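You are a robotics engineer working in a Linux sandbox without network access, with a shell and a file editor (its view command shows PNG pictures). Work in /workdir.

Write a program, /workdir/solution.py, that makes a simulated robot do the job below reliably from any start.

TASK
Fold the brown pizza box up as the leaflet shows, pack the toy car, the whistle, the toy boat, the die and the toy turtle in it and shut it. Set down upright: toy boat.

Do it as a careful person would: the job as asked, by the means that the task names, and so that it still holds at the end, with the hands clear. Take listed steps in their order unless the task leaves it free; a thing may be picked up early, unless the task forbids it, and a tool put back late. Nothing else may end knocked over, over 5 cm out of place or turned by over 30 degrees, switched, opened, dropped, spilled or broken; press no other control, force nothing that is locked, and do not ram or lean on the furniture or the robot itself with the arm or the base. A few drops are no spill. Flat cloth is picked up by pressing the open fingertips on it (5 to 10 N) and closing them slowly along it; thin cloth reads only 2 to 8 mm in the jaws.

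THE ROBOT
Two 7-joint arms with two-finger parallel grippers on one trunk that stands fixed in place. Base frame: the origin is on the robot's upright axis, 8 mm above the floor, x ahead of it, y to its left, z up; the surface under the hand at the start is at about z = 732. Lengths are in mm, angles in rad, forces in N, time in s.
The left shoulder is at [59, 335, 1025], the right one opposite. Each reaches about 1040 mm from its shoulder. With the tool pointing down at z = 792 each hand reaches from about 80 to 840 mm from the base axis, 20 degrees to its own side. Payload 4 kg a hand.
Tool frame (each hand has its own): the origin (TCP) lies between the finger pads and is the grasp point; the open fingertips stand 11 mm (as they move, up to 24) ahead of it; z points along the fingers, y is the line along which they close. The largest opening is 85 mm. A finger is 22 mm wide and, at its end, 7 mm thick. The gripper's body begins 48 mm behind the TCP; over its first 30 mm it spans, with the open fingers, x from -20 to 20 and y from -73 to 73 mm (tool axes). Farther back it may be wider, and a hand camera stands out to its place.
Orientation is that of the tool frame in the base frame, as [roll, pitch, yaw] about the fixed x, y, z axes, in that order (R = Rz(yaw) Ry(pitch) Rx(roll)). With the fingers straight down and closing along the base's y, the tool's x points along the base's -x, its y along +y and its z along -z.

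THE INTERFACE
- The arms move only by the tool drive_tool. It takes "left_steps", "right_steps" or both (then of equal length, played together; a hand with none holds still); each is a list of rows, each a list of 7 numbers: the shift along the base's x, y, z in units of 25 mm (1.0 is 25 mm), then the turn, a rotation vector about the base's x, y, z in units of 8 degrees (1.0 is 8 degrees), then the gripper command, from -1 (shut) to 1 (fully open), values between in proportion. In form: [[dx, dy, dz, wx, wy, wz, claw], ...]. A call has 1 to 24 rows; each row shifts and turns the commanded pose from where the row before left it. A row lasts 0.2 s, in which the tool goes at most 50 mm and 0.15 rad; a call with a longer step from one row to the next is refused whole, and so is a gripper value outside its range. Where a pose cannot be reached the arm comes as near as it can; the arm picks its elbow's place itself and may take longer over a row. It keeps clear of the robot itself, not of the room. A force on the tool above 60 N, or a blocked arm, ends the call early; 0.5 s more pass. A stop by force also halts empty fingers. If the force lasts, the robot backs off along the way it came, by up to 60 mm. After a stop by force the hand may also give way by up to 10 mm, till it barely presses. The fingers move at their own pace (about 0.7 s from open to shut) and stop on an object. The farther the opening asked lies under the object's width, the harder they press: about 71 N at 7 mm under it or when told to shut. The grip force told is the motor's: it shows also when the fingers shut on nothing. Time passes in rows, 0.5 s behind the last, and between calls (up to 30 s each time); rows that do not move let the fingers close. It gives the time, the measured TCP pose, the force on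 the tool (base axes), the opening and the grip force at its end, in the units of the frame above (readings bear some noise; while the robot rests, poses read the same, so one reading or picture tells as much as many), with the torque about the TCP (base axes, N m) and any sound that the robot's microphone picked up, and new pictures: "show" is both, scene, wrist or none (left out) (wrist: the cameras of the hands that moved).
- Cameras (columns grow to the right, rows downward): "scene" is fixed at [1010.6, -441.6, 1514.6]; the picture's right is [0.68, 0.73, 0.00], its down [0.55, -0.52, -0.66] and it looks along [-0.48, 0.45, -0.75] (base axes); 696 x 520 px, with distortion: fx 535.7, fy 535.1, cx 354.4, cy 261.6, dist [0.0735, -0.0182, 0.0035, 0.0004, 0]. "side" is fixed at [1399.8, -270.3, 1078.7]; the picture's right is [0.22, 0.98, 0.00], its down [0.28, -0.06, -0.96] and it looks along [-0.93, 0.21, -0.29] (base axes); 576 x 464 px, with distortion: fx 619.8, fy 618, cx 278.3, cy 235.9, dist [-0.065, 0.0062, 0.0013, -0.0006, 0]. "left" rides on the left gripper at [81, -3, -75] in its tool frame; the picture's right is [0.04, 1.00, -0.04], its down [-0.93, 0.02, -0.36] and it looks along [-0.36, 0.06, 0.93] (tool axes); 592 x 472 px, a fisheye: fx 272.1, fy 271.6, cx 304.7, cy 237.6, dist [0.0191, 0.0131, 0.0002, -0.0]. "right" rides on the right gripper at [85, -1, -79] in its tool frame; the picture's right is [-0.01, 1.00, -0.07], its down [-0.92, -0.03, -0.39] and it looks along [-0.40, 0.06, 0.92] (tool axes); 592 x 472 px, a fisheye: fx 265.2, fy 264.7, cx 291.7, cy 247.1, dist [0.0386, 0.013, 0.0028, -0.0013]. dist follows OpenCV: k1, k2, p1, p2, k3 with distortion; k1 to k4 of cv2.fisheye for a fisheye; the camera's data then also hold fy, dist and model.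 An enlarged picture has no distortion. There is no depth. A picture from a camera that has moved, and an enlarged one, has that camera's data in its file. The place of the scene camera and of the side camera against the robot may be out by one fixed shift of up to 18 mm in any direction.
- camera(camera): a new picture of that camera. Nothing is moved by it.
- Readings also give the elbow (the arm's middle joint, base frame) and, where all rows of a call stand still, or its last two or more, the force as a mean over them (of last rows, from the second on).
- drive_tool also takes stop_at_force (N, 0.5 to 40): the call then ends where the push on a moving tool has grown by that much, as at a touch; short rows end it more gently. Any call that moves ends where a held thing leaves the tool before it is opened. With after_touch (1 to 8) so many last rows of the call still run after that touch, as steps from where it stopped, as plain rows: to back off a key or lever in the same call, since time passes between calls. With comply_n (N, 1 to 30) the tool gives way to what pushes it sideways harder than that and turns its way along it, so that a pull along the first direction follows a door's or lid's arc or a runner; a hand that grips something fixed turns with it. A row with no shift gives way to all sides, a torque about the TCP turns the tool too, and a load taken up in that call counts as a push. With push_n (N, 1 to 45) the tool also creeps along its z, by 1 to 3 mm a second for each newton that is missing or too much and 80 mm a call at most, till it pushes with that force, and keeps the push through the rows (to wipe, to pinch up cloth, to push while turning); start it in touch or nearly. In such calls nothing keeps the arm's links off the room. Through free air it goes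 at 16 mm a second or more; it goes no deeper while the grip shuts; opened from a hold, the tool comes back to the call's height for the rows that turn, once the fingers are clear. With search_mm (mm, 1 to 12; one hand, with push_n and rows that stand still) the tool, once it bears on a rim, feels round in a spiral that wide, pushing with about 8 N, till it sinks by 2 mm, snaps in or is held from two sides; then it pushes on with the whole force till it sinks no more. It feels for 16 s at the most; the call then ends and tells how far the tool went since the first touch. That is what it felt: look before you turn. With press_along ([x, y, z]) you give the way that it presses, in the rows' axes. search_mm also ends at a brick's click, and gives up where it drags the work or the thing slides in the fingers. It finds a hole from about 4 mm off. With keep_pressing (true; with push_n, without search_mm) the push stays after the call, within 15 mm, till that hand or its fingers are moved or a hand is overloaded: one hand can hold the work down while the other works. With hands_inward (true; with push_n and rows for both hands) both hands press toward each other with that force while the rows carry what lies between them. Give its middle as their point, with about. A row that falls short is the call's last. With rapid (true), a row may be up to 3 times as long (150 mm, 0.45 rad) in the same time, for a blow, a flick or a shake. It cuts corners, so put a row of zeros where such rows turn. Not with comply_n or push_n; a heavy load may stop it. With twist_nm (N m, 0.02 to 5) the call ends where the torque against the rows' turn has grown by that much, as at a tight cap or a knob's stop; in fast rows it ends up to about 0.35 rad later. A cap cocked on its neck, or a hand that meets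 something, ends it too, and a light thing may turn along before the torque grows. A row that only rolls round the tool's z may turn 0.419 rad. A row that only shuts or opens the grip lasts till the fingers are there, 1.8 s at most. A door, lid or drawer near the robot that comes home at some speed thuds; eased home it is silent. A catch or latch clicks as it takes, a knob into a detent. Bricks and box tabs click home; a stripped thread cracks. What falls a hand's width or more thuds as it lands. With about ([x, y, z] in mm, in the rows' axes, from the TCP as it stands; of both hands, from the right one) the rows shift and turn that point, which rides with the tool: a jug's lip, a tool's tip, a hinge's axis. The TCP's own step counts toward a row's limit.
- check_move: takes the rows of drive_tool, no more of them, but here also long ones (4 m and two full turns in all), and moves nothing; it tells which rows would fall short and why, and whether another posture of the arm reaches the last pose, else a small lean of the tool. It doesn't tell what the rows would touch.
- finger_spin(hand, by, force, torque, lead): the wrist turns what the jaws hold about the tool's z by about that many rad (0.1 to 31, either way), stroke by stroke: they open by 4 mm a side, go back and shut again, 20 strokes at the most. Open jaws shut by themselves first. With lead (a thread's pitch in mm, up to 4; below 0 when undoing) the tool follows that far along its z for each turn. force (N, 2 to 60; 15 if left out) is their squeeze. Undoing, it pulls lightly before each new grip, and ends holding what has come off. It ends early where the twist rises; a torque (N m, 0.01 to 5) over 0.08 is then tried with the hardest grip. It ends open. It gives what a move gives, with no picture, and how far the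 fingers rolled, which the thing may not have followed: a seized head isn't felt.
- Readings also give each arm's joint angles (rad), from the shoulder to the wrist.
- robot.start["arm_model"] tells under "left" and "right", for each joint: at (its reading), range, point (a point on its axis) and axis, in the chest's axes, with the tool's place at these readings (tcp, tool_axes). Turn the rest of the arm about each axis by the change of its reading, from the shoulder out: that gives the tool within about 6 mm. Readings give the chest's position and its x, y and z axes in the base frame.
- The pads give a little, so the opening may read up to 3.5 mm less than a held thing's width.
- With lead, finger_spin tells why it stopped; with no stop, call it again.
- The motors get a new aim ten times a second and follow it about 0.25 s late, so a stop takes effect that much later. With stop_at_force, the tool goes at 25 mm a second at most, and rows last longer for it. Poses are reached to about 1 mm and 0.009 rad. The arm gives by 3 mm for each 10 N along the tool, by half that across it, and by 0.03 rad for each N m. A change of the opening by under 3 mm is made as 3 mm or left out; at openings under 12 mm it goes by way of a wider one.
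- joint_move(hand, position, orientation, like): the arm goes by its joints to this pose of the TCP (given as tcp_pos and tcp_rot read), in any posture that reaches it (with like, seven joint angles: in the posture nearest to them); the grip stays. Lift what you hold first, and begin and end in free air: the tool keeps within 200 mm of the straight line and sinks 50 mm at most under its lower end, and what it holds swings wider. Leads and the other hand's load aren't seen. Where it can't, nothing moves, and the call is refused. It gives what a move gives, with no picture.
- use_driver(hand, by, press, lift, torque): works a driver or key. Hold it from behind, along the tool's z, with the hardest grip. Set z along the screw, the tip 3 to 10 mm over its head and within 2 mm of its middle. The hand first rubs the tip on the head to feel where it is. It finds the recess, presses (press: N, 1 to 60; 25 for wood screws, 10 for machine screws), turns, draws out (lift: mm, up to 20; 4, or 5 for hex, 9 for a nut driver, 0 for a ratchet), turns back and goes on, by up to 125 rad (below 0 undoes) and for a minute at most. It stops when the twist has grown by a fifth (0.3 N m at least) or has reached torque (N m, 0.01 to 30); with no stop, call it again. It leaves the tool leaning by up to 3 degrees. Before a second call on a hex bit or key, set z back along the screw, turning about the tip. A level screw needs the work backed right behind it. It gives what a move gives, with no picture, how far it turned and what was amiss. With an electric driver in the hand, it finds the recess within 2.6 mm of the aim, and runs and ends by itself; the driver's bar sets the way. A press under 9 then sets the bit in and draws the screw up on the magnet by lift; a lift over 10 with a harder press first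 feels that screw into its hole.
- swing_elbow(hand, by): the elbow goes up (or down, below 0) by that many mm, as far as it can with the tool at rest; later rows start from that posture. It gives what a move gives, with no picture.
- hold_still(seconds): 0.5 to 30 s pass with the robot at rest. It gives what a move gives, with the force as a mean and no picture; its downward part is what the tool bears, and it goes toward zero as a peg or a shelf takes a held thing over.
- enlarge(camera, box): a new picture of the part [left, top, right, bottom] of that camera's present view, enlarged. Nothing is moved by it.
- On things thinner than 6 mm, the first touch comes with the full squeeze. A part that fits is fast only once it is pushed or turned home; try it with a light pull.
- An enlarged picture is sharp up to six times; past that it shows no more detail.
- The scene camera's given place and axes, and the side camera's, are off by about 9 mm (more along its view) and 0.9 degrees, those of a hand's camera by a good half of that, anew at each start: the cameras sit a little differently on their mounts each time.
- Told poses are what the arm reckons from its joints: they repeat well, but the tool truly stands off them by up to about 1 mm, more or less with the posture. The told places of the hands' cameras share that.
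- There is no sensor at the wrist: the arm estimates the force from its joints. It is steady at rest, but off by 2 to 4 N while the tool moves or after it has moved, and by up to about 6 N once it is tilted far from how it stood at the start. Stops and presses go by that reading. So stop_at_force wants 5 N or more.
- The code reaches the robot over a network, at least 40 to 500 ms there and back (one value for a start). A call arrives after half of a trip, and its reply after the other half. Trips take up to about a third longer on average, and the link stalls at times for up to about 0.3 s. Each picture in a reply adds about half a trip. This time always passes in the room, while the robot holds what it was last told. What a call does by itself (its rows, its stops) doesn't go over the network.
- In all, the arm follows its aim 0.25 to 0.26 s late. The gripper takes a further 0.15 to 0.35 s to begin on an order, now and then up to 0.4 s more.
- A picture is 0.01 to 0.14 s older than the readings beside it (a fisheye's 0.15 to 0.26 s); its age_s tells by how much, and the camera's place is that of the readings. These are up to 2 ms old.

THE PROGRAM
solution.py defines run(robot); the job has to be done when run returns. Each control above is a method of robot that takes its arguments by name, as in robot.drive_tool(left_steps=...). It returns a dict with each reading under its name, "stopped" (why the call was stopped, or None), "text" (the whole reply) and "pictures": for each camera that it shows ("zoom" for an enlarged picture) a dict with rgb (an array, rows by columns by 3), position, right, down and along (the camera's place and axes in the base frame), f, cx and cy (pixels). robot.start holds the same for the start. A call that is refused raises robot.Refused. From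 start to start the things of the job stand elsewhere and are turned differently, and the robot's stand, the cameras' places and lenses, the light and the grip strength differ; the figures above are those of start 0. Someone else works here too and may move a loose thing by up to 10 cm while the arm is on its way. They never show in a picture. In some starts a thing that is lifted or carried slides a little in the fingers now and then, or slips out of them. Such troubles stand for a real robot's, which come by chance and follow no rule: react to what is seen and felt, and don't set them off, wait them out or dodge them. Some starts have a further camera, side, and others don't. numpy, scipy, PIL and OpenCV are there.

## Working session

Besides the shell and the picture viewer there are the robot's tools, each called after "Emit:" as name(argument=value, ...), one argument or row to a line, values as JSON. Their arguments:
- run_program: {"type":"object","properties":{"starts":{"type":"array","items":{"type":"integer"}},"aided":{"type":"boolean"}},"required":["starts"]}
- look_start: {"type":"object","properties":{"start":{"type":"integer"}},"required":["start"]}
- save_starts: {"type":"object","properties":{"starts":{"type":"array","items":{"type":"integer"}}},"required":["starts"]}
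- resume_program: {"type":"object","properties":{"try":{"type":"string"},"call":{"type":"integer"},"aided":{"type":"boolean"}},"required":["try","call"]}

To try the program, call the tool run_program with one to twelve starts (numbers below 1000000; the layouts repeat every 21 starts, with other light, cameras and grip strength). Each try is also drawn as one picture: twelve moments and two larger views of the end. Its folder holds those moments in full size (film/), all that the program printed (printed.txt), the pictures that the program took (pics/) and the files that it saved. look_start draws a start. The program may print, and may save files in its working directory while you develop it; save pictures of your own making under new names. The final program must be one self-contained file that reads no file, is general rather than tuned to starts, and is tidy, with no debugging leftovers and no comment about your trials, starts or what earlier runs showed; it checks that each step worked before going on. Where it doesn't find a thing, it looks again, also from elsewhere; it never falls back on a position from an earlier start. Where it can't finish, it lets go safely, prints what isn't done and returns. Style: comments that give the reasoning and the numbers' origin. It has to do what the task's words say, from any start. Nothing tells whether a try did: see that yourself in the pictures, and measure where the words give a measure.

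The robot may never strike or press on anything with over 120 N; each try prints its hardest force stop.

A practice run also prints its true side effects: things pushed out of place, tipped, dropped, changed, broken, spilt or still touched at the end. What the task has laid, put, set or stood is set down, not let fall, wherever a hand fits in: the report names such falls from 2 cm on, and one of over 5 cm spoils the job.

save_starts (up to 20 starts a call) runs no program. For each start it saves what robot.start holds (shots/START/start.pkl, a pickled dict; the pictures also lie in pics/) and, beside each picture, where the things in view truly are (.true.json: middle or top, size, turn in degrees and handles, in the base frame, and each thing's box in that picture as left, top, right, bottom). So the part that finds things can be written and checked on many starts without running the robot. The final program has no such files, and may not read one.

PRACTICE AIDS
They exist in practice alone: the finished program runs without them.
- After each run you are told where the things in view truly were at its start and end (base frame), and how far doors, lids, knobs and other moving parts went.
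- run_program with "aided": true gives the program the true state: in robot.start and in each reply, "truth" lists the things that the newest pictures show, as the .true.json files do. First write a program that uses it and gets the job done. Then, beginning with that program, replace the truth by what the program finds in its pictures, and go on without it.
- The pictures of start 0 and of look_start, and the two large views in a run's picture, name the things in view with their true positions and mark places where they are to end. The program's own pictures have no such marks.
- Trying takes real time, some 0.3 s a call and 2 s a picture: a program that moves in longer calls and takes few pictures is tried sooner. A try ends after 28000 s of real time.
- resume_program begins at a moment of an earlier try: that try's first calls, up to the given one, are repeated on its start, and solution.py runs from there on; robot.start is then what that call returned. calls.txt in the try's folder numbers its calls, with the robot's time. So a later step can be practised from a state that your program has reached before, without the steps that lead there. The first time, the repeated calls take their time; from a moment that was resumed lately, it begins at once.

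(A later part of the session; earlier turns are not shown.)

```bash
cd /workdir && sed -n 480,966p dev/src/e_job.py
```

```text
    def front_stands(self):
        """Tabs that have not clicked home let the wall spring back to half its angles."""
        if self.arms.clicks < 2:
            self.eyes.look({'front': 50})
            if self.box.folds['front'] < 84 or not self.again:
                return False
        folds = self.box.folds
        self.box.folds = folds | LOCKED
        self.eyes.look({'front': 90})
        stands = self.box.folds['front'] > 75
        self.box.folds = folds | LOCKED if stands else folds
        return stands

    def fold_front(self):
        self.repeat(self.front_stands, self.roll_front)

    # --- Back wall, flap and wings ------------------------------------------------------

    def along_lid(self, rise):
        return towards(self.box.y, Z, rise)

    def under_lid(self, hand, rise, lean, camera, reach=130, opening=85):
        """The pose that bears the straight lid, risen so far, on one finger under its wing's
        edge. The other finger is then in front of it, ready to pinch."""
        side, out = self.own_side(hand)
        (c, s), (lean_c, lean_s) = cos_sin(rise), cos_sin(lean)
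        x = np.interp(lean, (25, 35), (106, 100))
        below = ((110 - x) * lean_c + FINGER) / lean_s
        return (self.box(side * x, HALF + reach * c + 1.5 * s - opening / 2, 1.5 + reach * s - below),
                leaned(upright(camera * out), out, lean), opening)

    def lifting_legs(self, hand, first, lean, camera):
        """Legs that come in beside the lid, go under it where it has risen to the first angle,
        and raise it upright. A low lid is taken farther out, to stay above the toys."""
        out = self.own_side(hand)[1]
        up = [self.under_lid(hand, rise, lean, camera, np.interp(rise, (30, 70), (160, 130)))
              for rise in np.linspace(first, 92, 10)]
        return [[shifted(up[0], 28 * out + z * Z) for z in (60, 0)], up[:1], up[1:]]

    def hold_front(self, hand, x=50, leans=(25, 15, 35)):
        """Take over the hold on the front wall, leaning out of the other hand's way."""
        def route(lean, camera):
            box, (side, out) = self.box, self.own_side(hand)
            axes = leaned(upright(camera * out), out, lean)
            return [[(box(side * x, FRONT, z), axes, 36)] for z in (80, 10 + lean / 2)]

        if hand not in self.holds:
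            _, down = self.approach(self.start, hand, route, leans, (1, -1), crowded=True)
            self.arms.follow(hand, down, step=20)
            self.pinch(hand, 7, 12, 'the front wall')
            self.holds[hand] = 'front', down[0]
        self.let_go(OTHER[hand])

    def settle(self, hand):
        """Work on the lid rolls the box by a few degrees in the hand that holds it. Loosened
        for a moment, that hand lets it lie flat again."""
        self.arms.grip(hand, 22)
        self.pinch(hand, 7, 12, 'the front wall')

    def work_place(self):
        """Where to stand the box for the rest: near where it is and clear of the toys, far enough
        out for the arms to work on the lid, and near enough to reach the front wall."""
        box = self.box
        toys = np.reshape([toy.foot for toy in self.eyes.toys.values() if not box.over_base(toy.foot)], (-1, 3))
        best = 590 - abs(box.origin[1] + 80) / 5

        def cost(place):
            gaps = np.linalg.norm(np.maximum(0, abs(toys - place)[:, :2] - 83), axis=1)
            return (abs(place[0] - best) + abs(place[1] - box.origin[1] + 10) / 2
                    + 5 * np.maximum(0, 55 - gaps).sum())

        return min((vec(best + x, box.origin[1] + y, box.origin[2])
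                    for x in range(-60, 11, 10) for y in (0, -10, -20, -30)), key=cost)

    def turn_round(self):
        """Lift the box by its front wall and turn its lid towards the robot: the arms do not
        reach over a lid that stands on the far side. It turns clockwise, away from the leaflet,
        with the lid tipped up to clear the toys. Returns the way that sets it down."""
        self.park('left')
        if self.place is None:
            self.eyes.find_toys(TOYS)
            self.place = Box(self.work_place(), 90)
        place = self.place.origin

        def route(first_pitch, swerve):
            box = self.box
            spin = (90 - box.yaw + 270) % 360 - 270
            grip = box(-40, FRONT, 22), leaned(upright(-box.x), -box.x, 25), 36

            def at(part, lift):
                middle = box.origin + (place - box.origin) * part - swerve * np.sin(np.pi * part) * (X + Y / 2)
                return self.carried(grip, middle + 32 * lift * Z, box.yaw + spin * part,
                                    lift * (first_pitch + (8 - first_pitch) * part), -HALF)

            return [[shifted(grip, 60 * Z)], [grip],
                    [at(0, 0.3), at(0, 0.7)] + [at(part, 1) for part in np.linspace(0, 1, 3 + int(abs(spin) / 7))],
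                    [at(1, lift) for lift in (0.7, 0.4, 0.2, 0.1, 0)]]

        _, down, around, set_down = self.approach(
            self.start, 'right', route, (8, 3), (0, 40, 80, 120, 160), crowded=True)
        self.arms.follow('right', down, step=20)
        self.pinch('right', 7, 12, 'the front wall')
        self.holds['right'] = 'front', down[0]
        self.arms.follow('right', around, step=20, carrying=True)
        self.eyes.move_box(self.box, Box(place, 90, self.box.folds))
        return set_down

    def bring_back(self):
        """Stand the box at the work place again, if it has been moved off it."""
        if self.box.shift_to(self.place) > 35:
            self.clear_hands()
            self.arms.follow('right', self.turn_round(), carrying=True)
            self.let_go('right')

    def fold_flap(self, hand):
        """Raise the lid, which folds the back wall; then pinch the flap and twist it over. The
        lid is lowered meanwhile, so that the wrist need not turn so far. A lid that is still flat
        is laid on the finger, as the box is set down from its turn."""
        set_down = None
        if self.box.folds['back'] < 33:
            set_down = self.turn_round()
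            self.box.folds['back'] = 25
        else:
            self.bring_back()
            self.hold_front(OTHER[hand], 40)
        arms, box, (side, out) = self.arms, self.box, self.own_side(hand)

        def route(lean, lowest, camera):
            def on_flap(rise, fold, opening=0):
                along = self.along_lid(rise + fold)
                return (box(side * 25, HALF, 1.5) + (WALL + LID) * self.along_lid(rise) + 15 * along,
                        coming_from(towards(along, out, 20), camera * out), opening)

            legs = self.lifting_legs(hand, 25 if set_down else 30, lean, camera)
            axes = legs[1][0][1]
            onto = ([self.under_lid(hand, 90, lean, camera, opening=gap) for gap in (70, 55, 40, 30, 20)]
                    + [(box(side * x, HALF - 8.5, z), axes, 20) for x, z in ((90, 160), (62, 188), (48, 206))]
                    + [shifted(on_flap(90, 0, gap), -box.y * (gap - 3) / 2) for gap in (20, 12, 6)])
            free = on_flap(50, 70, 50)
            return legs + [onto, [on_flap(90, 0)],
                           [on_flap(90 + (lowest - 90) * part, 125 * part) for part in np.linspace(0.07, 1, 14)],
                           [on_flap(lowest + (50 - lowest) * part ** 2, 125 - 55 * part) for part in np.linspace(0.2, 1, 6)]
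                           + [free, free, shifted(free, -50 * free[1][:, 2])]]

        beside, under, up, onto, grip, twist, away = self.start(hand, route, (38, 31, 25), (40, 30, 20), (-1, 1))
        arms.follow(hand, beside[1:])
        arms.follow(hand, under, step=10)
        if set_down:
            arms.follow(OTHER[hand], set_down, carrying=True)
        arms.follow(hand, up, step=15)
        arms.follow(hand, onto + grip, step=12)
        self.pinch(hand, 1, 6, 'the flap')
        arms.follow(hand, twist, step=15)
        arms.wait(10)
        arms.follow(hand, away, step=20)
        box.folds['back'] = 38
        self.settle(OTHER[hand])

    def twist_wing(self, hand):
        """Raise the lid, pinch a wing and twist it in. The finger inside stops it near 120
        degrees, which leaves it about half folded."""
        self.bring_back()
        self.hold_front(OTHER[hand])
        arms, box, (side, out) = self.arms, self.box, self.own_side(hand)

        def route(lean, lowest, camera):
            def on_wing(rise, fold, opening=0):
                along = towards(out, self.along_lid(rise + 90), fold)
                return (box(side * WING, HALF, 1.5) + 122 * self.along_lid(rise) + 19 * along,
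                        coming_from(towards(self.along_lid(rise), along, 45), camera * along), opening)

            free = on_wing(52, 58, 30)
            return self.lifting_legs(hand, min(32, box.folds['back'] - 8), lean, camera) + [
                [shifted(on_wing(90, 0, gap), -box.y * (gap - 3) / 2) for gap in (85, 70, 55, 40, 30, 20, 12, 6)],
                [on_wing(90, 0)],
                [on_wing(90 + (lowest - 90) * part, 118 * part) for part in np.linspace(0.07, 1, 14)],
                [on_wing(lowest + (52 - lowest) * part, 118 - 60 * part) for part in np.linspace(0.15, 1, 7)]
                + [free, free, shifted(free, -55 * free[1][:, 2])]]

        beside, under, up, onto, grip, twist, away = self.start(hand, route, (35, 25), (60, 45), (-1, 1))
        for way, step in ((beside[1:], 40), (under, 10), (up, 15), (onto + grip, 12)):
            arms.follow(hand, way, step)
        self.pinch(hand, 1, 6, 'a wing')
        arms.follow(hand, twist, step=15)
        arms.follow(hand, away, step=20)
        self.settle(OTHER[hand])

    def pinch_wing(self, hand):
        """Raise the lid on one finger and squeeze the half folded wing nearly flat on it with the
        other. Only a wing that then rests square goes inside the side when the lid shuts."""
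        self.bring_back()
        self.hold_front(OTHER[hand])
        box, (side, out) = self.box, self.own_side(hand)

        def route(last_lean, camera):
            def fork(rise, fold):
                (c, s), (rise_c, rise_s) = cos_sin(fold), cos_sin(rise)
                behind = box(side * (WING - 24), HALF + 2 + 190 * rise_c, (WALL + LID) * rise_s - 36)
                span = out * (24 + 25 * c + 1.5 * s) + box.y * (1.5 * c - 25 * s - 2)
                way = side * unit(np.cross(Z, span))
                axes = leaned(upright(camera * way), way, np.interp(fold, (50, 158), (rise / 6 - 3, last_lean)))
                return behind + span / 2 + FINGER * camera * axes[:, 0], axes, np.linalg.norm(span)

            up = [fork(rise, 50) for rise in np.linspace(min(40, box.folds['back'] - 4), 90, 8)]
            up = [shifted(up[0], 50 * out + 40 * Z), shifted(up[0], 40 * out)] + up
            squeeze = [fork(90, fold) for fold in np.linspace(60, 158, 9)]
            return [up, squeeze, [opened(pose, pose[2] + 4) for pose in (up + squeeze)[::-1]]]

        up, squeeze, away = self.start(hand, route, (35, 25), (1, -1))
        self.arms.follow(hand, up[1:], step=15)
        self.arms.follow(hand, squeeze, step=5)
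        self.arms.grip(hand, 8.3)   # the wing is then at 162 degrees, and comes to rest at 95
        self.arms.wait(5)
        self.arms.follow(hand, away, step=20)
        self.settle(OTHER[hand])

    def square_wing(self, hand):
        self.fold(('wing', self.own_side(hand)[0]), 94, 88, self.pinch_wing, hand)

    def fold_lid(self):
        self.fold('flap', 68, 54, self.fold_flap, 'left')
        for hand in HANDS:
            self.fold(('wing', self.own_side(hand)[0]), 58, 44, self.twist_wing, hand)
            self.square_wing(hand)
        self.let_go('left')

    # --- Packing ------------------------------------------------------------------------

    def grasps(self, hand, toy):
        """Routes that take a toy, each with how awkward it is, the least first. The hand leans
        about the line it closes along, so the pads stay flat on the toy. Where that does not bring
        it within reach, the toy is taken askew, by its ends, or with a little lean to the side. A
        hold with which it cannot be set down in the box counts as 40 degrees more of lean."""
        home = unit((self.arms.chains[hand].shoulder - toy.foot) * (1, 1, 0))
        things = self.things(toy.name)
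        # Unless the pads lie on the middle of the whistle's round barrel, they squeeze it out.
        middle = toy.foot - 9 * (toy.name == 'whistle') * turn(Z, toy.yaw)[:, 0]
        choices = itertools.product((0, 10, -10, 20, -20, 28, -28, 36, -36, 44, -44), (0, 20, -20),
                                    (1, 0), (0, 7, 14), (0, 1), (1, -1))
        for cost, lean, skew, across, sideways, indirect, camera in sorted(
                (abs(c[0]) + abs(c[1]) + 2 * (toy.size[c[2]] - toy.size[1]) + 3 * c[3] + 40 * c[4], *c)
                for c in choices):
            closing = turn(Z, toy.yaw + skew)[:, across]
            closing = closing * np.sign(closing @ home)
            along = np.cross(Z, closing)
            axes = leaned(leaned(upright(camera * along), along, lean), closing, sideways)
            width = toy.size[across]
            height = 3 + FINGER * abs(axes[2, 0]) + (width / 2 + 14) * abs(axes[2, 1])
            tip = (middle if across else toy.foot) + height * Z + 9 * axes[:, 2] * (1, 1, 0)
            grip = tip, axes, width + 18 + abs(skew) / 3
            above = shifted(grip, 35 * Z - 35 * axes[:, 2])
            if self.arms.fits(hand, [above, grip], things) and (
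                    indirect or any(self.settings(hand, toy.gripped(axes), opened(grip, width), self.places))):
                yield cost, [[above], [shifted(grip, -18 * axes[:, 2]), grip],
                             [opened(pose, width) for pose in (shifted(grip, 12 * Z), above)]]

    def places(self, toy):
        """Free places for a toy in the box, as (foot, turn from how it stands now). Long toys go
        in the corners and the die between them. The corners lie 12 mm inside the wings and the
        back wall, and 15 mm behind the flap, which is bent inwards as it goes in."""
        box = self.box
        others = [(box.local(other.foot)[:2], other.half_extent(box.yaw))
                  for other in self.eyes.toys.values() if other.name != toy.name]
        spins = [wrapped(box.yaw + quarter - toy.yaw) for quarter in (0, 90, 180, 270)]
        cells = ([(0, 0), (0, 1), (0, -1), (1, 0), (-1, 0), (0.5, 0), (-0.5, 0)] if toy.name == 'die'
                 else list(itertools.product((1, -1), (1, -1))))
        for reach, spin in itertools.product(((64, 61), (54, 61), (64, 53), (44, 61)), sorted(spins, key=abs)):
            half = toy.half_extent(box.yaw - spin)
            for cell in cells:
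                place = vec(0, 7) + cell * (reach - half)
                if all((abs(place - at) - half - extent).max() > 5 for at, extent in others):
                    yield box(*place, CARD), spin

    def stopovers(self, toy):
        """Free places near the box, where a toy can be taken more upright. The table surely
        reaches from the box to the toy and to the leaflet."""
        others = Blocks(self.box.blocks() + [other.block() for other in self.eyes.toys.values()])
        for end, part in itertools.product((toy.foot, self.eyes.leaflet_foot), np.arange(0.3, 0.9, 0.05)):
            foot = self.box.origin + part * (end - self.box.origin)
            if others.distance(foot + np.outer((10, 60, 110), Z)).min() > 55:
                yield from ((foot, spin) for spin in (0, 45, -45))

    def settings(self, hand, toy, grip, places):
        """Routes that set a held toy down at these places, as level as it stood on the table."""
        things = self.things(toy.name)
        for foot, spin in places(toy):
            about = turn(Z, spin)
            there = foot + 0.5 * Z + about @ (grip[0] - toy.foot), about @ grip[1], grip[2]
            free = opened(there, grip[2] + 9)
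            if self.arms.fits(hand, [shifted(free, 62 * Z), free], things):
                yield [[shifted(there, 62 * Z)], [shifted(there, 12 * Z)], [there], [free, shifted(free, 62 * Z)]]

    def take_toy(self, name):
        """Pick a toy up, with a last look from right above it. Gives the hand, and the toy as it stood."""
        arms = self.arms
        self.find_toys([name])
        for _ in range(3):
            toy = self.eyes.toys[name]
            hand = min(HANDS[::-1], key=lambda either: next(self.grasps(either, toy), [np.inf])[0])
            self.park(OTHER[hand])
            log('   plan grasp', name[-4:], hand, next(self.grasps(hand, toy), [np.inf])[0], 'score 20 cpu 0')  #DEV
            routes = (legs for _, legs in self.grasps(hand, toy))
            _, down, up = arms.prepare(hand, routes, self.things(name), touching=False)
            if self.eyes.find_toys([name]):
                raise Failed(f'the {name} is gone')
            if toy.shift_to(self.eyes.toys[name]) < 5:
                break
        if arms.follow(hand, down, step=15, stop_at_force=12):
            raise Failed(f'a finger has met something beside the {name}')
        self.pinch(hand, 8, 58, 'the ' + name)
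        del self.eyes.toys[name]
        self.holds[hand] = name, (arms.tip(hand), arms.pose(hand)[1], arms.opening(hand))
        arms.follow(hand, up, step=20, carrying=True)
        return hand, toy.gripped(arms.pose(hand)[1])

    def pack_toy(self, name):
        self.bring_back()
        arms, (hand, toy) = self.arms, self.take_toy(name)
        grip = self.holds[hand][1]

        def carry(places):
            return arms.prepare(hand, self.settings(hand, toy, grip, places), self.things(),
                                touching=False, carrying=True)

        try:
            _, low, there, away = self.approach(carry, self.places)
        except NoWay:
            _, low, there, away = carry(self.stopovers)
        if arms.opening(hand) < 4:
            raise Failed(f'the {name} has slipped out')
        arms.follow(hand, low, step=20, carrying=True)
        arms.follow(hand, there, step=4, carrying=True)
        del self.holds[hand]
        arms.grip(hand, away[0][2])
        arms.follow(hand, away[1:], step=20)
        about = there[0][1] @ grip[1].T
        self.eyes.toys[name] = Toy(name, there[0][0] - about @ (grip[0] - toy.foot),
                                   toy.yaw + heading(about[:, 0]))

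    def lies_right(self, toy):
        """Whether a toy is in the box, clear of where wings and flap go in, and the boat upright:
        its funnel is 24 mm up, and half that when it lies on its side."""
        reach = abs(self.box.local(toy.foot)[:2] - (0, 7)) + toy.half_extent(self.box.yaw)
        log('   packed', toy.name, reach)  #DEV
        return (reach < (74, 72)).all() and (toy.name != 'toy boat' or self.eyes.funnel()[2] > 18)

    def unpacked(self, names):
        self.eyes.look()
        self.find_toys(names)
        return [name for name in names if not self.lies_right(self.eyes.toys[name])]

    def pack(self, name):
        self.repeat(lambda: not self.unpacked([name]), self.pack_toy, name)

    def check_packing(self):
        """Setting one toy down may have nudged another."""
        self.look_down()
        for name in self.unpacked(TOYS):
            self.pack(name)

    # --- Shutting -----------------------------------------------------------------------

    def back_up(self, hand):
        """Stand the open fingers behind the back wall: the push on the flap would slide the box."""
        box = self.box

        def route(lean, camera):
            axes = leaned(upright(camera * box.y), box.y, lean)
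            down = (self.own_side(hand)[0] * 110, 170, 110), (0, 150, 70), (0, 112, 20)
            return [[(box(*tip), axes, 70) for tip in down], [(box(0, 93, 20), axes, 70)]]

        down, against = self.start(hand, route, (15, 22), (1, -1))
        self.arms.follow(hand, down[1:])
        self.arms.follow(hand, against, step=6)

    def tuck_lid(self):
        """Swing the lid over and tuck its flap in.

        The left hand holds the front wall by its end till the right one has the lid between a
        finger on its top and a finger on the flap: under one finger alone, the box shoots off.
        The flap rests some 20 degrees open and would land on the front wall, so that second
        finger bends it inwards while it goes in. Fingers draw back as they open, so they open
        only when the flap is well in, and no farther than frees it.
        """
        arms, hand = self.arms, 'right'
        if self.box.folds['back'] > 70:
            return self.press_lid()
        for either in HANDS if self.again else ():
            self.square_wing(either)
        self.let_go('left')
        self.bring_back()
        self.park(hand)
        self.hold_front('left', 52, (40, 34))
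        self.eyes.look()
        box, (side, out) = self.box, self.own_side(hand)

        def on_lid(x, slope, reach, above=1.5):
            c, s = cos_sin(slope)
            return box(side * x, HALF - reach * c + above * s, 1.5 + WALL + reach * s + above * c)

        def route(lean, camera):
            def spanning(slope, span):
                axes = coming_from(towards(np.cross(unit(span), box.x), out, 20), camera * out)
                return on_lid(10, slope, 92) + span / 2 - FINGER * camera * axes[:, 0], axes, np.linalg.norm(span)

            def astride(slope, flap, opening=None):
                c, s = cos_sin(flap)
                span = on_lid(0, slope, LID + 20 * c + 1.5 * s, 1.5 * c - 20 * s) - on_lid(0, slope, 92)
                return spanning(slope, unit(span) * opening if opening else span)

            def pressing(slope, opening):
                """The second finger stays 5 mm above the front wall."""
                rise = (box(0, 0, 50) - on_lid(0, slope, 92))[2]
                return spanning(slope, rise * Z - opening * box.y)

            pusher = leaned(upright(camera * out), out, lean)
            up = [(box(side * 70, HALF + 135 * c + 9, 1.5 + 135 * s - 20 * c), pusher, 0)
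                  for c, s in map(cos_sin, np.linspace(28, 90, 7))]
            over = [(on_lid(70, slope, 92, 10), pusher, 0) for slope in np.linspace(80, 25, 7)]
            return [[shifted(up[0], 50 * out + 40 * Z), shifted(up[0], 40 * out)] + up + over[:3],
                    over[3:] + [astride(30, 0, 1), astride(30, 0, 84), astride(30, 60, 84), astride(30, 74)],
                    [astride(slope, 74) for slope in (24, 18)],
                    [astride(18, flap) for flap in (80, 90, 100, 114)],
                    [astride(slope, 114) for slope in (15, 12, 10)] + [pressing(5, 58)],
                    [pressing(slope, 68) for slope in (3, 0, -1.5)]]

        def catches(way, step):
            """A lid that goes freely takes under 6 N."""
            return arms.follow(hand, way, step, stop_at_force=15)

        up, over, lower, *tuck = self.start(hand, route, (45, 35), (-1, 1), crowded=True)
        arms.follow(hand, up[1:], step=15)
        box.folds.update(back=90, lid=72)
        if not catches(over, 7):
            self.let_go('left')
            if not catches(lower, 6):
                self.back_up('left')
                self.pressed_home = not any(catches(way, 3) for way in tuck)
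                arms.shift('left', 20 * box.y, step=10)
                arms.shift('left', 70 * Z + 30 * box.y)
            self.park('left')
        arms.shift(hand, 60 * Z, step=20)
        self.park(hand)

    def press_lid(self):
        """Press a lid home that stands ajar."""
        self.hover('right', self.box(0, -40, 100), [self.own_side('right')[1]])
        self.arms.shift('right', -59 * Z, 5, stop_at_force=15)
        self.pressed_home = self.box.local(self.arms.tip('right'))[2] < 48
        self.arms.shift('right', 60 * Z, 20)
        self.park('right')

    def is_shut(self):
        """A lid whose flap has missed its way springs open, and shows the toys. Its last few
        degrees are better felt than seen."""
        if not self.box.folds['lid']:
            return False
        self.box.folds.update(back=50, lid=46)
        if len(self.eyes.find_toys(TOYS)) > 2:
            self.box.folds.update(back=87, lid=94, flap=85)
        self.eyes.look({'lid': self.box.folds['lid']})
        return self.pressed_home and self.box.folds['back'] + self.box.folds['lid'] > 174

    def shut(self):
        self.repeat(self.is_shut, self.tuck_lid)


def run(robot):
    job = Job(robot)
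    steps = [('finding the box and the toys', job.find_work),
             ('folding the sides up', job.fold_sides),
             ('folding the ears in', job.fold_ears),
             ('locking the front wall', job.fold_front),
             ('folding back wall, flap and wings', job.fold_lid),
             *((f'packing the {name}', job.pack, name) for name in TOYS),
             ('checking what is packed', job.check_packing),
             ('shutting the lid', job.shut)]
    for number, (_, step, *how) in enumerate(steps):
        if number < FIRST: continue  #DEV
        try:
            step(*how)
        except job.troubles as trouble:
            print(f'Stopped, as {trouble}. Not done:', '; '.join(what for what, *_ in steps[number:]))
            with contextlib.suppress(*job.troubles):
                job.clear_hands()
            return
```

```bash
cd /workdir && cat dev/src/d_eyes.py
```

```text
# ---------------------------------------------------------------------------------------
# The eyes.

def outline_samples(outline, spacing=6):
    """Points along an outline that runs anticlockwise, and its direction at each."""
    points, ways = [], []
    for a, b in zip(outline, outline[1:] + outline[:1]):
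        a, b = vec(*a, CARD / 2), vec(*b, CARD / 2)
        count = int(np.linalg.norm(b - a) / spacing)
        points += [a + (b - a) * (k + 0.5) / count for k in range(count)]
        ways += [unit(b - a)] * count
    return np.array(points), np.array(ways)


SAMPLES = {name: outline_samples(panel[3]) for name, panel in PANELS.items()}
OWNERS = np.repeat(np.arange(len(PANELS)), [len(points) for points, _ in SAMPLES.values()])
FOREIGN = np.arange(len(PANELS))[:, None] != OWNERS   # for each panel, the other panels' points


def box_edges(frames, eye=None):
    """The outlines of those faces that look towards the eye: points, and directions that run
    anticlockwise as seen from there. With no eye, the outlines in the card's middle."""
    points, ways = [], []
    for name, (axes, shift) in frames.items():
        facing = 0 if eye is None else np.sign((eye - shift) @ axes[:, 2] - CARD / 2)
        points.append((SAMPLES[name][0] + facing * CARD / 2 * Z) @ axes.T + shift)
        ways.append((facing or 1) * SAMPLES[name][1] @ axes.T)
    return np.vstack(points), np.vstack(ways)


def box_normals(frames):
    return np.array([axes[:, 2] for axes, _ in frames.values()])[OWNERS]


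def free_edges(box):
    """Which outline points are edges: cuts and folded creases, where no card goes straight on."""
    frames, blocks = box.frames(), Blocks(box.blocks())
    points, ways = box_edges(frames)
    beyond = blocks.local(points + 4 * np.cross(ways, box_normals(frames)))
    return ~((abs(beyond) < blocks.halves[:, None]).all(axis=2) & FOREIGN).any(axis=0)


class Picture:
    """A picture with its camera. The camera's mount holds how far it truly sits off its told
    place: a shift and a rotation vector in degrees, both in its own axes."""

    def __init__(self, camera, data, arms, mounts):
        self.camera, self.data, self.mounts = camera, data, mounts
        # In logarithms, an edge is as strong in the shade as in the light.
        self.logs = cv2.GaussianBlur(np.log(data['rgb'].astype(np.float32) + 20), (0, 0), 0.8)
        self.robot = np.zeros(self.logs.shape[:2], np.uint8)
        for hand in HANDS:
            self.mask_arm(arms, hand)
        self.grains, self.dark = {}, None

    def mask_arm(self, arms, hand):
        tcp, axes = arms.measured(hand)
        fingers = finger_points(arms.opening(hand) + 0.2)
        parts = [tcp + fingers[(fingers[:, 1] * side > 0) & (abs(fingers[:, 2] - z) < 20)] @ axes.T
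                 for side in (1, -1) for z in (10, -15, -40, -65)]
        if hand != self.camera:
            ball = np.array([unit(vec(*way)) for way in itertools.product((-1, 0, 1), repeat=3) if any(way)])
            parts += [middle + 1.15 * radius * ball for middle, radius in zip(arms.balls(hand), RADII)]
        for part in parts:
            if (part.mean(axis=0) - self.eye) @ self.data['along'] > 0:
                hull = cv2.convexHull(np.clip(self.project(part), -3000, 3000).astype(np.int32))
                cv2.fillConvexPoly(self.robot, hull, 1)

    def place(self):
        told = np.stack([self.data[axis] for axis in ('right', 'down', 'along')], axis=1)
        mount = self.mounts[self.camera]
        return (self.data['position'] + told @ mount[:3],
                told @ Rotation.from_rotvec(np.radians(mount[3:])).as_matrix())

    @property
    def eye(self):
        return self.place()[0]

    def project(self, points):
        eye, axes = self.place()
        data, (x, y, z) = self.data, np.moveaxis((points - eye) @ axes, -1, 0)
        if data.get('model') == 'fisheye':
            radius = np.hypot(x, y) + 1e-9
            angle = np.arctan2(radius, z)
            x, y = np.array([x, y]) * angle * np.polyval([*data['dist'][::-1], 1], angle ** 2) / radius
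        else:
            x, y = np.clip(np.array([x, y]) / np.maximum(z, 1), -1.2, 1.2)
            k1, k2, p1, p2, k3 = data.get('dist', np.zeros(5))
            r2 = x * x + y * y
            swell = np.polyval([k3, k2, k1, 1], r2) + 2 * (p1 * y + p2 * x)
            x, y = x * swell + p2 * r2, y * swell + p1 * r2
        return np.stack([data['f'] * x + data['cx'], data.get('fy', data['f']) * y + data['cy']], axis=-1)

    def edges(self, points, ways):
        """The pixels of outline points, and the way out of their face there."""
        pixels = self.project(points)
        along = self.project(points + ways) - pixels
        return pixels, along[..., ::-1] * (-1, 1) / (np.linalg.norm(along, axis=-1, keepdims=True) + 1e-9)

    @staticmethod
    def sample(image, pixels, outside=0):
        return cv2.remap(image, pixels.astype(np.float32), None, cv2.INTER_LINEAR, borderValue=outside)

    def faces(self, box):
        """Which of the box's outline points are edges that no card hides."""
        points, _ = box_edges(box.frames(), self.eye)
        return free_edges(box) & ~(Blocks(box.blocks()).hide(points, self.eye) & FOREIGN).any(axis=0)

    def shows(self, box):
        """Which of those are in the picture, and not behind the robot."""
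        pixels = self.project(box_edges(box.frames(), self.eye)[0])
        return self.faces(box) & (self.sample(self.robot, pixels[None], outside=1)[0] == 0)

    def from_above(self, places, box):
        """The picture redrawn on a level grid of places, and where it has them in plain sight."""
        pixels = self.project(places)
        return (self.sample(self.data['rgb'], pixels),
                (self.sample(self.robot, pixels, outside=1) == 0) & ~self.behind_card(places, box))

    def behind_card(self, places, box):
        hidden = Blocks(box.blocks()).hide(places.reshape(-1, 3), self.eye)
        return hidden.any(axis=0).reshape(places.shape[:2])

    def grain(self, blur):
        """Which way the picture's edges run, as cosine and sine of twice their normal's angle, and
        blurred by so many pixels. Steps in brightness of under a tenth hardly count."""
        logs = cv2.GaussianBlur(self.logs, (0, 0), 0.1 + blur / 2)
        dx, dy = (cv2.Sobel(logs, cv2.CV_32F, *order, scale=np.hypot(0.8, blur / 2) / 8)
                  for order in ((1, 0), (0, 1)))
        strength = (dx * dx + dy * dy).sum(axis=2, keepdims=True) + 0.044 ** 2
        grain = np.dstack([(dx * dx - dy * dy).sum(axis=2), 2 * (dx * dy).sum(axis=2)]) / strength
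        return cv2.GaussianBlur(grain * (self.robot[..., None] == 0), (0, 0), 0.1 + 0.8 * blur)

    def match(self, points, ways, blur=0):
        """For each outline point, how well the picture's grain runs along it: 1 on a clear edge,
        0 on average elsewhere. A blur (mm) lets edges count that lie about so far off."""
        pixels, normals = self.edges(points, ways)
        if blur not in self.grains:
            self.grains[blur] = self.grain(blur * self.data['f'] / np.linalg.norm(points.mean(axis=(0, 1)) - self.eye))
        grain, (x, y) = self.sample(self.grains[blur], pixels), np.moveaxis(normals, -1, 0)
        return grain[..., 0] * (x * x - y * y) + grain[..., 1] * 2 * x * y

    def fluted(self, points, ways):
        """For each outline point, how plainly the dark dashes of a cut edge's flutes pass by it."""
        if self.dark is None:
            scale = self.data['f'] / np.linalg.norm(points.mean(axis=0) - self.eye)
            patch = cv2.getStructuringElement(cv2.MORPH_ELLIPSE, (2 * int(1 + 2.5 * scale) + 1,) * 2)
            dips = cv2.morphologyEx(self.logs.mean(axis=2), cv2.MORPH_BLACKHAT, patch)
            self.dark = cv2.GaussianBlur(dips ** 2 / (dips ** 2 + 0.2 ** 2), (0, 0), 0.8 * scale)
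        along = np.linspace(-4, 4, 7)[:, None, None]
        return np.ptp(self.sample(self.dark, self.project(points + along * ways)), axis=0)

    def nearest_edges(self, points, ways, reach):
        """For each outline point, the pixel of the picture's edge within reach (mm), and a normal
        as long as that edge is to be trusted. Card is mostly lighter than what lies beyond it:
        the table, or its own dark flutes."""
        pixels, normals = self.edges(points, ways)
        scale = np.maximum(1, self.data['f'] / np.linalg.norm(points - self.eye, axis=1, keepdims=True))
        parts, out = np.linspace(-1, 1, 33), (normals * scale)[:, None]
        places = pixels[:, None] + out * reach * parts[:, None]
        fall = self.sample(self.logs, places - out / 2) - self.sample(self.logs, places + out / 2)
        strength = np.linalg.norm(fall, axis=2) * np.where(fall.sum(axis=2) > 0, 1, 0.4)
        peak = (strength > np.roll(strength, 1, axis=1)) & (strength >= np.roll(strength, -1, axis=1))
        trust = (peak & (abs(parts) < 1)) * strength ** 2 / (strength ** 2 + 0.08 ** 2)
        best = np.arange(len(points)), np.argmax(trust * np.exp(-parts ** 2), axis=1)
        return places[best], normals / scale * (trust / (1 + 4 * parts ** 2))[best][:, None]


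def search(sights, middle, reach, step, turns):
    """Try outlines at every shift within reach and every turn about their middle. The sights
    are (picture, points, ways). Gives the best shift and turn."""
    steps = np.arange(-reach, reach + 1, step)
    shifts = np.array(list(itertools.product(steps, steps, [0])), float)
    scores = []
    for spin in turns:
        about = turn(Z, spin).T
        scores.append(sum(picture.match((points - middle) @ about + middle + shifts[:, None],
                                        ways @ about, step / 2).sum(axis=1) for picture, points, ways in sights))
    best_turn, best_shift = np.unravel_index(np.argmax(scores), np.shape(scores))
    return shifts[best_shift], turns[best_turn]


DEBUG = []  #DEV


def grid(middle, reach, step):
    steps = np.arange(-reach, reach + 1, step)
    return middle + steps[None, :, None] * X + steps[:, None, None] * Y


def purity(rgb, name):
    """How strongly each pixel has a toy's hue. The root keeps its shaded faces in."""
    return np.maximum(0, (np.sqrt(rgb + 10.0) @ np.transpose(TOYS[name][1])).min(axis=2)).astype(np.float32)


def widened(mask, by):
    patch = cv2.getStructuringElement(cv2.MORPH_ELLIPSE, (2 * by + 1,) * 2)
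    return cv2.dilate(mask.astype(np.uint8), patch) > 0


def cut_out(rgb, seen, card, name):
    """How much of each pixel belongs to the toy in the middle, and how strong its hue is.

    Table and card each have a little of some toys' hues; that is taken off. Blur mixes the toy's
    rim with this ground, and glare pales its top. So the hue only gives the toy's core. Round
    that, what counts is how far a colour is off the ground's, in any shade.
    """
    hue, roots = purity(rgb, name), np.sqrt(rgb + 10.0)
    ground_hue, ground = np.zeros_like(hue), np.zeros_like(roots)
    for part in sorted(filter(np.any, (seen & card, seen & ~card)), key=lambda part: np.median(hue[part])):
        ground_hue[widened(part, 4)] = np.percentile(hue[part], 55)
        ground[widened(part, 4)] = unit(np.median(roots[part], axis=0))
    hue = cv2.GaussianBlur((hue - ground_hue) * seen, (0, 0), 1.5)
    strongest = cv2.GaussianBlur(hue, (0, 0), 2.5)[35:-35, 35:-35].max()
    if strongest < 0.4:
        return None, 0
    core = hue > 0.4 * strongest
    toy = np.median(roots[core], axis=0)
    apart = toy - ground * (ground @ toy)[..., None]
    share = np.maximum(3 * (roots * apart).sum(axis=2) / (apart @ toy + 1e-9), 4.5 * hue / strongest)
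    share = (np.clip(share - 0.7, 0, 1) * widened(core, 8) * seen).astype(np.float32)
    return cv2.morphologyEx(share, cv2.MORPH_CLOSE, np.ones((7, 7))) * seen, strongest


def match_toy(name, near, pictures, box):
    """Fit a toy's silhouette to its hue within 20 mm of a place. Gives how well the two overlap,
    from 0 to 1 and less for a faint hue, and the toy."""
    level, window, half = 10, 62, 42
    near = box.floor_under(near)
    places, sights, faint = grid(near + level * Z, window, 1), [], 0
    for picture in pictures:
        rgb, seen = picture.from_above(places, box)
        if seen[half:-half, half:-half].mean() > 0.4:
            ray = picture.eye - near
            card = picture.behind_card(picture.eye + (places - picture.eye) * (1 + (level + CARD) / ray[2]), box)
            coloured, strongest = cut_out(rgb, seen, card, name)
            faint = min(1, max(faint, strongest / 2.5))
            if strongest:
                sights.append((coloured, seen.astype(np.float32), ray / ray[2],
                               min(strongest, 2) * picture.data['f'] * ray[2] ** 2 / np.linalg.norm(ray) ** 3))
                DEBUG.append((rgb, coloured, strongest))  #DEV
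    best = 0, None
    for yaw in range(0, 360, 4) if sights else ():
        both = either = 1e-9
        for coloured, seen, slant, weight in sights:
            shape = np.zeros((2 * half + 1,) * 2, np.float32)
            for part in TOYS[name][2]:
                corners = part @ turn(Z, yaw).T
                flat = (corners - slant * (corners[:, 2:] - level))[:, :2] + half
                cv2.fillConvexPoly(shape, cv2.convexHull((8 * flat).astype(np.int32)), 1, shift=3)
            overlap, area = (cv2.matchTemplate(image, shape, cv2.TM_CCORR) for image in (coloured, seen))
            both += weight * overlap
            either += weight * np.maximum(400, area + coloured.sum() - overlap)
        _, score, _, at = cv2.minMaxLoc(faint * both / either)
        if score > best[0]:
            best = score, Toy(name, near + vec(*at, 0) - (window - half) * (X + Y), yaw)
    return best


def likely_spots(name, places, allowed, pictures, box):
    """The four allowed places, on a grid of 3 mm, with most of a toy's hue in a patch of its size."""
    views = [picture.from_above(places + 10 * Z, box) for picture in pictures]
    hue = sum(purity(rgb, name) * seen for rgb, seen in views) / np.maximum(1, sum(seen for _, seen in views))
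    blobs = (cv2.GaussianBlur(hue, (0, 0), 3) - 1.3 * cv2.GaussianBlur(hue, (0, 0), 9)) * allowed
    for _ in range(4):
        spot = places.reshape(-1, 3)[blobs.argmax()]
        blobs[np.linalg.norm(places - spot, axis=2) < 30] = -np.inf
        yield spot


class Eyes:
    """Keeps track of the box, the toys and the leaflet."""

    def __init__(self, robot, arms):
        self.robot, self.arms = robot, arms
        self.box, self.toys, self.mounts, self.whole_scene = None, {}, {}, None
        self.leaflet, self.leaflet_foot, self.leaflet_yaw = None, None, None
        self.calibrated = False
        self.views = {}   # pictures of the flat blank, each with where it has its edges

    def picture(self, camera, reply=None):
        reply = reply or self.robot.camera(camera=camera)
        return Picture(camera, *reply['pictures'].values(), self.arms, self.mounts)

    def close_up(self, middle, radius):
        """The scene camera's view, enlarged round a place."""
        scene = self.whole_scene
        size = vec(*scene.robot.shape[::-1])
        half = size * min(0.5, radius * scene.data['f'] / np.linalg.norm(middle - scene.eye) / size[0])
        pixel = np.clip(scene.project(middle), half, size - half)
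        frame = np.r_[pixel - half, pixel + half].astype(int).tolist()
        return self.picture('scene', self.robot.enlarge(camera='scene', box=frame))

    def pictures(self, middle, radius):
        """A close-up of a place, and what the hands see. The pause is for the cameras' lag."""
        self.arms.wait(0.5)
        return [self.close_up(middle, radius), *map(self.picture, HANDS)]

    def agreement(self, pictures):
        """How well the model's edges lie on those in the pictures: 0.5 to 0.9 if they do."""
        matches = []
        for picture in pictures:
            points, ways = box_edges(self.box.frames(), picture.eye)
            matches.extend(picture.match(points[None], ways)[0, picture.shows(self.box)])
        return sum(matches) / max(60, len(matches))

    def seek_box(self, pictures, reach, step, turns):
        box = self.box
        sights = [(picture, *(part[picture.faces(box)][::3] for part in box_edges(box.frames(), picture.eye)))
                  for picture in pictures]
        shift, spin = search(sights, box.origin, reach, step, turns)
        self.box = Box(box.origin + shift, box.yaw + spin, box.folds)

    def targets(self, picture, reach):
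        """Where a picture has the edges that it should show of the box, if any."""
        shown = picture.shows(self.box)
        points, ways = (part[shown] for part in box_edges(self.box.frames(), picture.eye))
        return [(picture, shown, *picture.nearest_edges(points, ways, reach))] if shown.any() else []

    def fit(self, pictures, reaches, folds=(), cameras=(), height=0.01):
        """Pull the model's edges onto the pictures' by least squares, taking edges from ever less
        far off (mm). The box's place is free, and so are the named folds and cameras' mounts, each
        within its spread; the cameras' spreads are the robot's data."""
        first, mounts = self.box, dict(self.mounts)
        spreads = np.concatenate([(30, 30, height, 10), [6] * len(folds), *(
            np.repeat((3, 0.35) if camera in HANDS else (12, 0.6), 3) for camera in cameras)])

        def change(by):
            by = by * spreads
            self.box = Box(first.origin + by[:3], first.yaw + by[3], first.folds)
            for name, degrees in zip(folds, by[4:]):
                self.box.folds[name] += degrees
            self.mounts.update(zip(cameras, by[4 + len(folds):].reshape(-1, 6)))
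            return self.box.frames()

        def misses(by):
            frames = change(by)
            return np.concatenate([by * reach] + [
                ((picture.project(box_edges(frames, picture.eye)[0][shown]) - goals) * pull).sum(axis=1)
                for picture, shown, goals, pull in targets])

        best = np.concatenate([np.zeros(4 + len(folds)), *(mounts[camera] for camera in cameras)]) / spreads
        for reach in reaches:
            change(best)
            targets = [target for picture in pictures
                       for target in self.views.get(picture) or self.targets(picture, reach)]
            miss = misses(best)
            slopes = [(misses(best + 0.001 * one) - miss) / 0.001 for one in np.eye(len(best))]
            best = best - np.linalg.lstsq(np.transpose(slopes), miss, rcond=None)[0]
        change(best)

    def find_blank(self, picture, guesses, *range_of_search):
        """Seek the flat blank round each guess, and say whether the best fit is a good one."""
        found = {}
        for self.box in guesses:
            self.seek_box([picture], *range_of_search)
            self.fit([picture], (16, 11, 7, 5, 3), height=10)
            found[self.agreement([picture])] = self.box
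        self.box = found[max(found)]
        self.fit([picture], (4, 3, 2), cameras=[picture.camera], height=10)
        return self.agreement([picture]) > 0.55

    def first_look(self):
        """Find the flat blank anywhere in front of the robot, and the leaflet to the left of it."""
        self.mounts = {camera: np.zeros(6) for camera in self.robot.start['pictures']}
        pictures = {camera: self.picture(camera) for camera in self.mounts}
        self.whole_scene, self.views, self.toys = pictures['scene'], {}, {}
        was, guesses = self.box, [Box(vec(560, -80, 735), yaw) for yaw in range(0, 360, 45)]
        if not any(self.find_blank(pictures[camera], guesses, 264, 12, np.arange(0, 45, 3.75))
                   for camera in ('scene', *HANDS)):
            self.box = was
            raise Failed('the flat box is not to be seen')
        self.find_leaflet(pictures.values(), self.box.origin + 240 * Y, 0, 192, 16, range(-24, 25, 3))

    def find_leaflet(self, pictures, foot, yaw, *range_of_search):
        axes = leaflet_block(foot, yaw)[1]
        points, ways = outline_samples(whole([(210, 0), (210, 328)]), 15)
        shift, spin = search([(picture, foot + points @ axes.T, ways @ axes.T) for picture in pictures],
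                             foot, *range_of_search)
        self.leaflet_foot, self.leaflet_yaw = foot + shift, yaw + spin
        self.leaflet = leaflet_block(foot + shift, yaw + spin)

    def keep_view(self, camera):
        """Take a view of the blank and find its edges, whatever that camera is off by."""
        self.arms.wait(0.5)
        view = self.picture(camera)
        guesses = [Box(self.box.origin + z * Z, self.box.yaw) for z in range(-30, 31, 15)]
        if not self.find_blank(view, guesses, 48, 8, range(-4, 5, 2)):
            raise Failed(f'the {camera} camera does not show the flat box')
        self.views[view] = self.targets(view, 2)

    def calibrate(self, table=None):
        """Fit blank and cameras to all kept views. The table's height is free till it has been felt."""
        if table:
            self.box.origin[2] = table
        self.fit(self.views, (2, 2, 2), cameras=('scene', *HANDS), height=0.01 if table else 20)
        self.scores = [self.agreement([view]) for view in self.views]  #DEV
        if min(self.agreement([view]) for view in self.views) < 0.45:
            raise Failed('the views of the flat box do not agree')
        self.find_leaflet(self.views, self.leaflet_foot * (1, 1, 0) + self.box.origin * Z, self.leaflet_yaw,
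                          42, 6, range(-4, 5))
        for name in TOYS:
            self.seek_toy(name, self.views)
        self.calibrated = table is not None

    def measure_fold(self, name, pictures):
        """Try a crease at all angles, and take the one that puts the edges beyond it on those in
        the pictures. A cut edge that faces a camera is best known by its flutes. A panel seen
        edge-on counts for little, as it falls in line with its own crease."""
        box, scores, beyond = self.box, {}, {name}
        expected, (_, crease, out, _) = box.folds[name], PANELS[name]
        for panel, (parent, *_) in PANELS.items():
            if parent in beyond:
                beyond.add(panel)
        moving = np.concatenate([((points - crease) @ out > 8) & (panel in beyond)
                                 for panel, (points, _) in SAMPLES.items()])
        angles = range(-12, 121, 2)
        if name == 'lid':   # the lines printed on it would pass for its front edge
            moving &= abs(box_edges(box.frames())[1] @ box.x) < 0.9
            angles = range(70, 97, 2) if box.folds['back'] > 70 else range(6, 61, 2)
        for box.folds[name] in angles:
            frames = box.frames()
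            (middles, ways), normals = box_edges(frames), box_normals(frames)
            score = -abs(box.folds[name] - expected) / 15
            for picture in pictures:
                rays = (picture.eye - middles) / np.linalg.norm(picture.eye - middles, axis=1, keepdims=True)
                edges = picture.match(box_edges(frames, picture.eye)[0][None], ways, 2)[0]
                edges *= np.minimum(1, 4 * abs((rays * normals).sum(axis=1)))
                flutes = picture.fluted(middles, ways) * ((rays * np.cross(ways, normals)).sum(axis=1) > 0.1)
                score += (edges + 4 * flutes - 0.1)[moving & picture.shows(box)].sum()
            scores[score] = box.folds[name]
        box.folds[name] = scores[max(scores)]
        self.curve = scores  #DEV

    def move_box(self, was, box):
        """Take the box to stand at a new place, with the toys that were in it."""
        self.box = box
        for name, toy in self.toys.items():
            if was.over_base(toy.foot):
                self.toys[name] = Toy(name, box(*was.local(toy.foot)), toy.yaw + box.yaw - was.yaw)

    def look(self, expect=()):
        """Find the box again, and measure the creases of which new angles are expected. If it is
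        not where it was left, it is sought as far round as someone may have moved it."""
        pictures, was, found = self.pictures(self.box(0, 60, 30), 290), self.box, {}
        raised = [name for name in ('back', 'lid') if was.folds[name]]
        for moved in (False, True):
            self.box = Box(was.origin, was.yaw, was.folds | dict(expect))
            if moved:
                self.seek_box(pictures, 120, 8, range(-36, 37, 3))
            if raised:
                self.measure_fold(raised[-1], pictures)
            self.seek_box(pictures, 9, 3, range(-3, 4))
            self.fit(pictures, (4, 3, 2, 2), raised)
            found[self.agreement(pictures)] = self.box
            if max(found) > 0.52:
                break
        self.scores = list(found)  #DEV
        self.last = pictures  #DEV
        if max(found) < 0.35:
            self.box = was
            raise Failed('the box is not to be seen')
        self.move_box(was, found[max(found)])
        for name in expect:
            self.measure_fold(name, pictures)

    def seek_toy(self, name, pictures):
        """Look for a toy where it was, then as far round as someone may have moved it; or all over
        the table, which ends at the leaflet, if it has no place yet. Says whether it is seen."""
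        was = self.toys.get(name)
        score, toy = match_toy(name, was.foot, pictures, self.box) if was else (0, None)
        if score < 0.7 or np.linalg.norm(toy.foot - was.foot) > 12:
            places = grid(was.foot, 150, 3) if was else grid(self.box.origin, 450, 3)
            spots = likely_spots(name, places, places[..., 1] < self.leaflet_foot[1] + 60, pictures, self.box)
            score, toy = max([(score, toy)] + [match_toy(name, spot, pictures, self.box) for spot in spots],
                             key=lambda match: match[0])
        self.scores = score  #DEV
        if score > 0.5:
            self.toys[name] = toy
        return score > 0.5

    def find_toys(self, names):
        """Look for these toys, and give the names of those that are not seen."""
        feet = [self.toys[name].foot for name in names if name in self.toys] or [self.box.origin]
        radius = np.linalg.norm(np.ptp(feet, axis=0)) / 2 + (170 if set(names) <= set(self.toys) else 600)
        pictures = self.pictures((np.min(feet, axis=0) + np.max(feet, axis=0)) / 2, radius)
        return [name for name in names if not self.seek_toy(name, pictures)]

    def funnel(self):
        """Where the boat's red funnel is, from its foot: the place that is red from all sides."""
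        boat = self.toys['toy boat']
        places = np.vstack([grid(boat.foot + z * Z, 26, 2) for z in range(4, 31, 2)])
        views = [picture.from_above(places, self.box) for picture in self.pictures(boat.foot, 130)]
        red = sum(seen * (np.minimum(purity(rgb, 'whistle'), 5) - 3) for rgb, seen in views)
        aboard = Blocks([boat.block()]).distance(places.reshape(-1, 3)) < 4
        return places.reshape(-1, 3)[aboard][np.argsort(red.ravel()[aboard])[-12:]].mean(axis=0) - boat.foot
```

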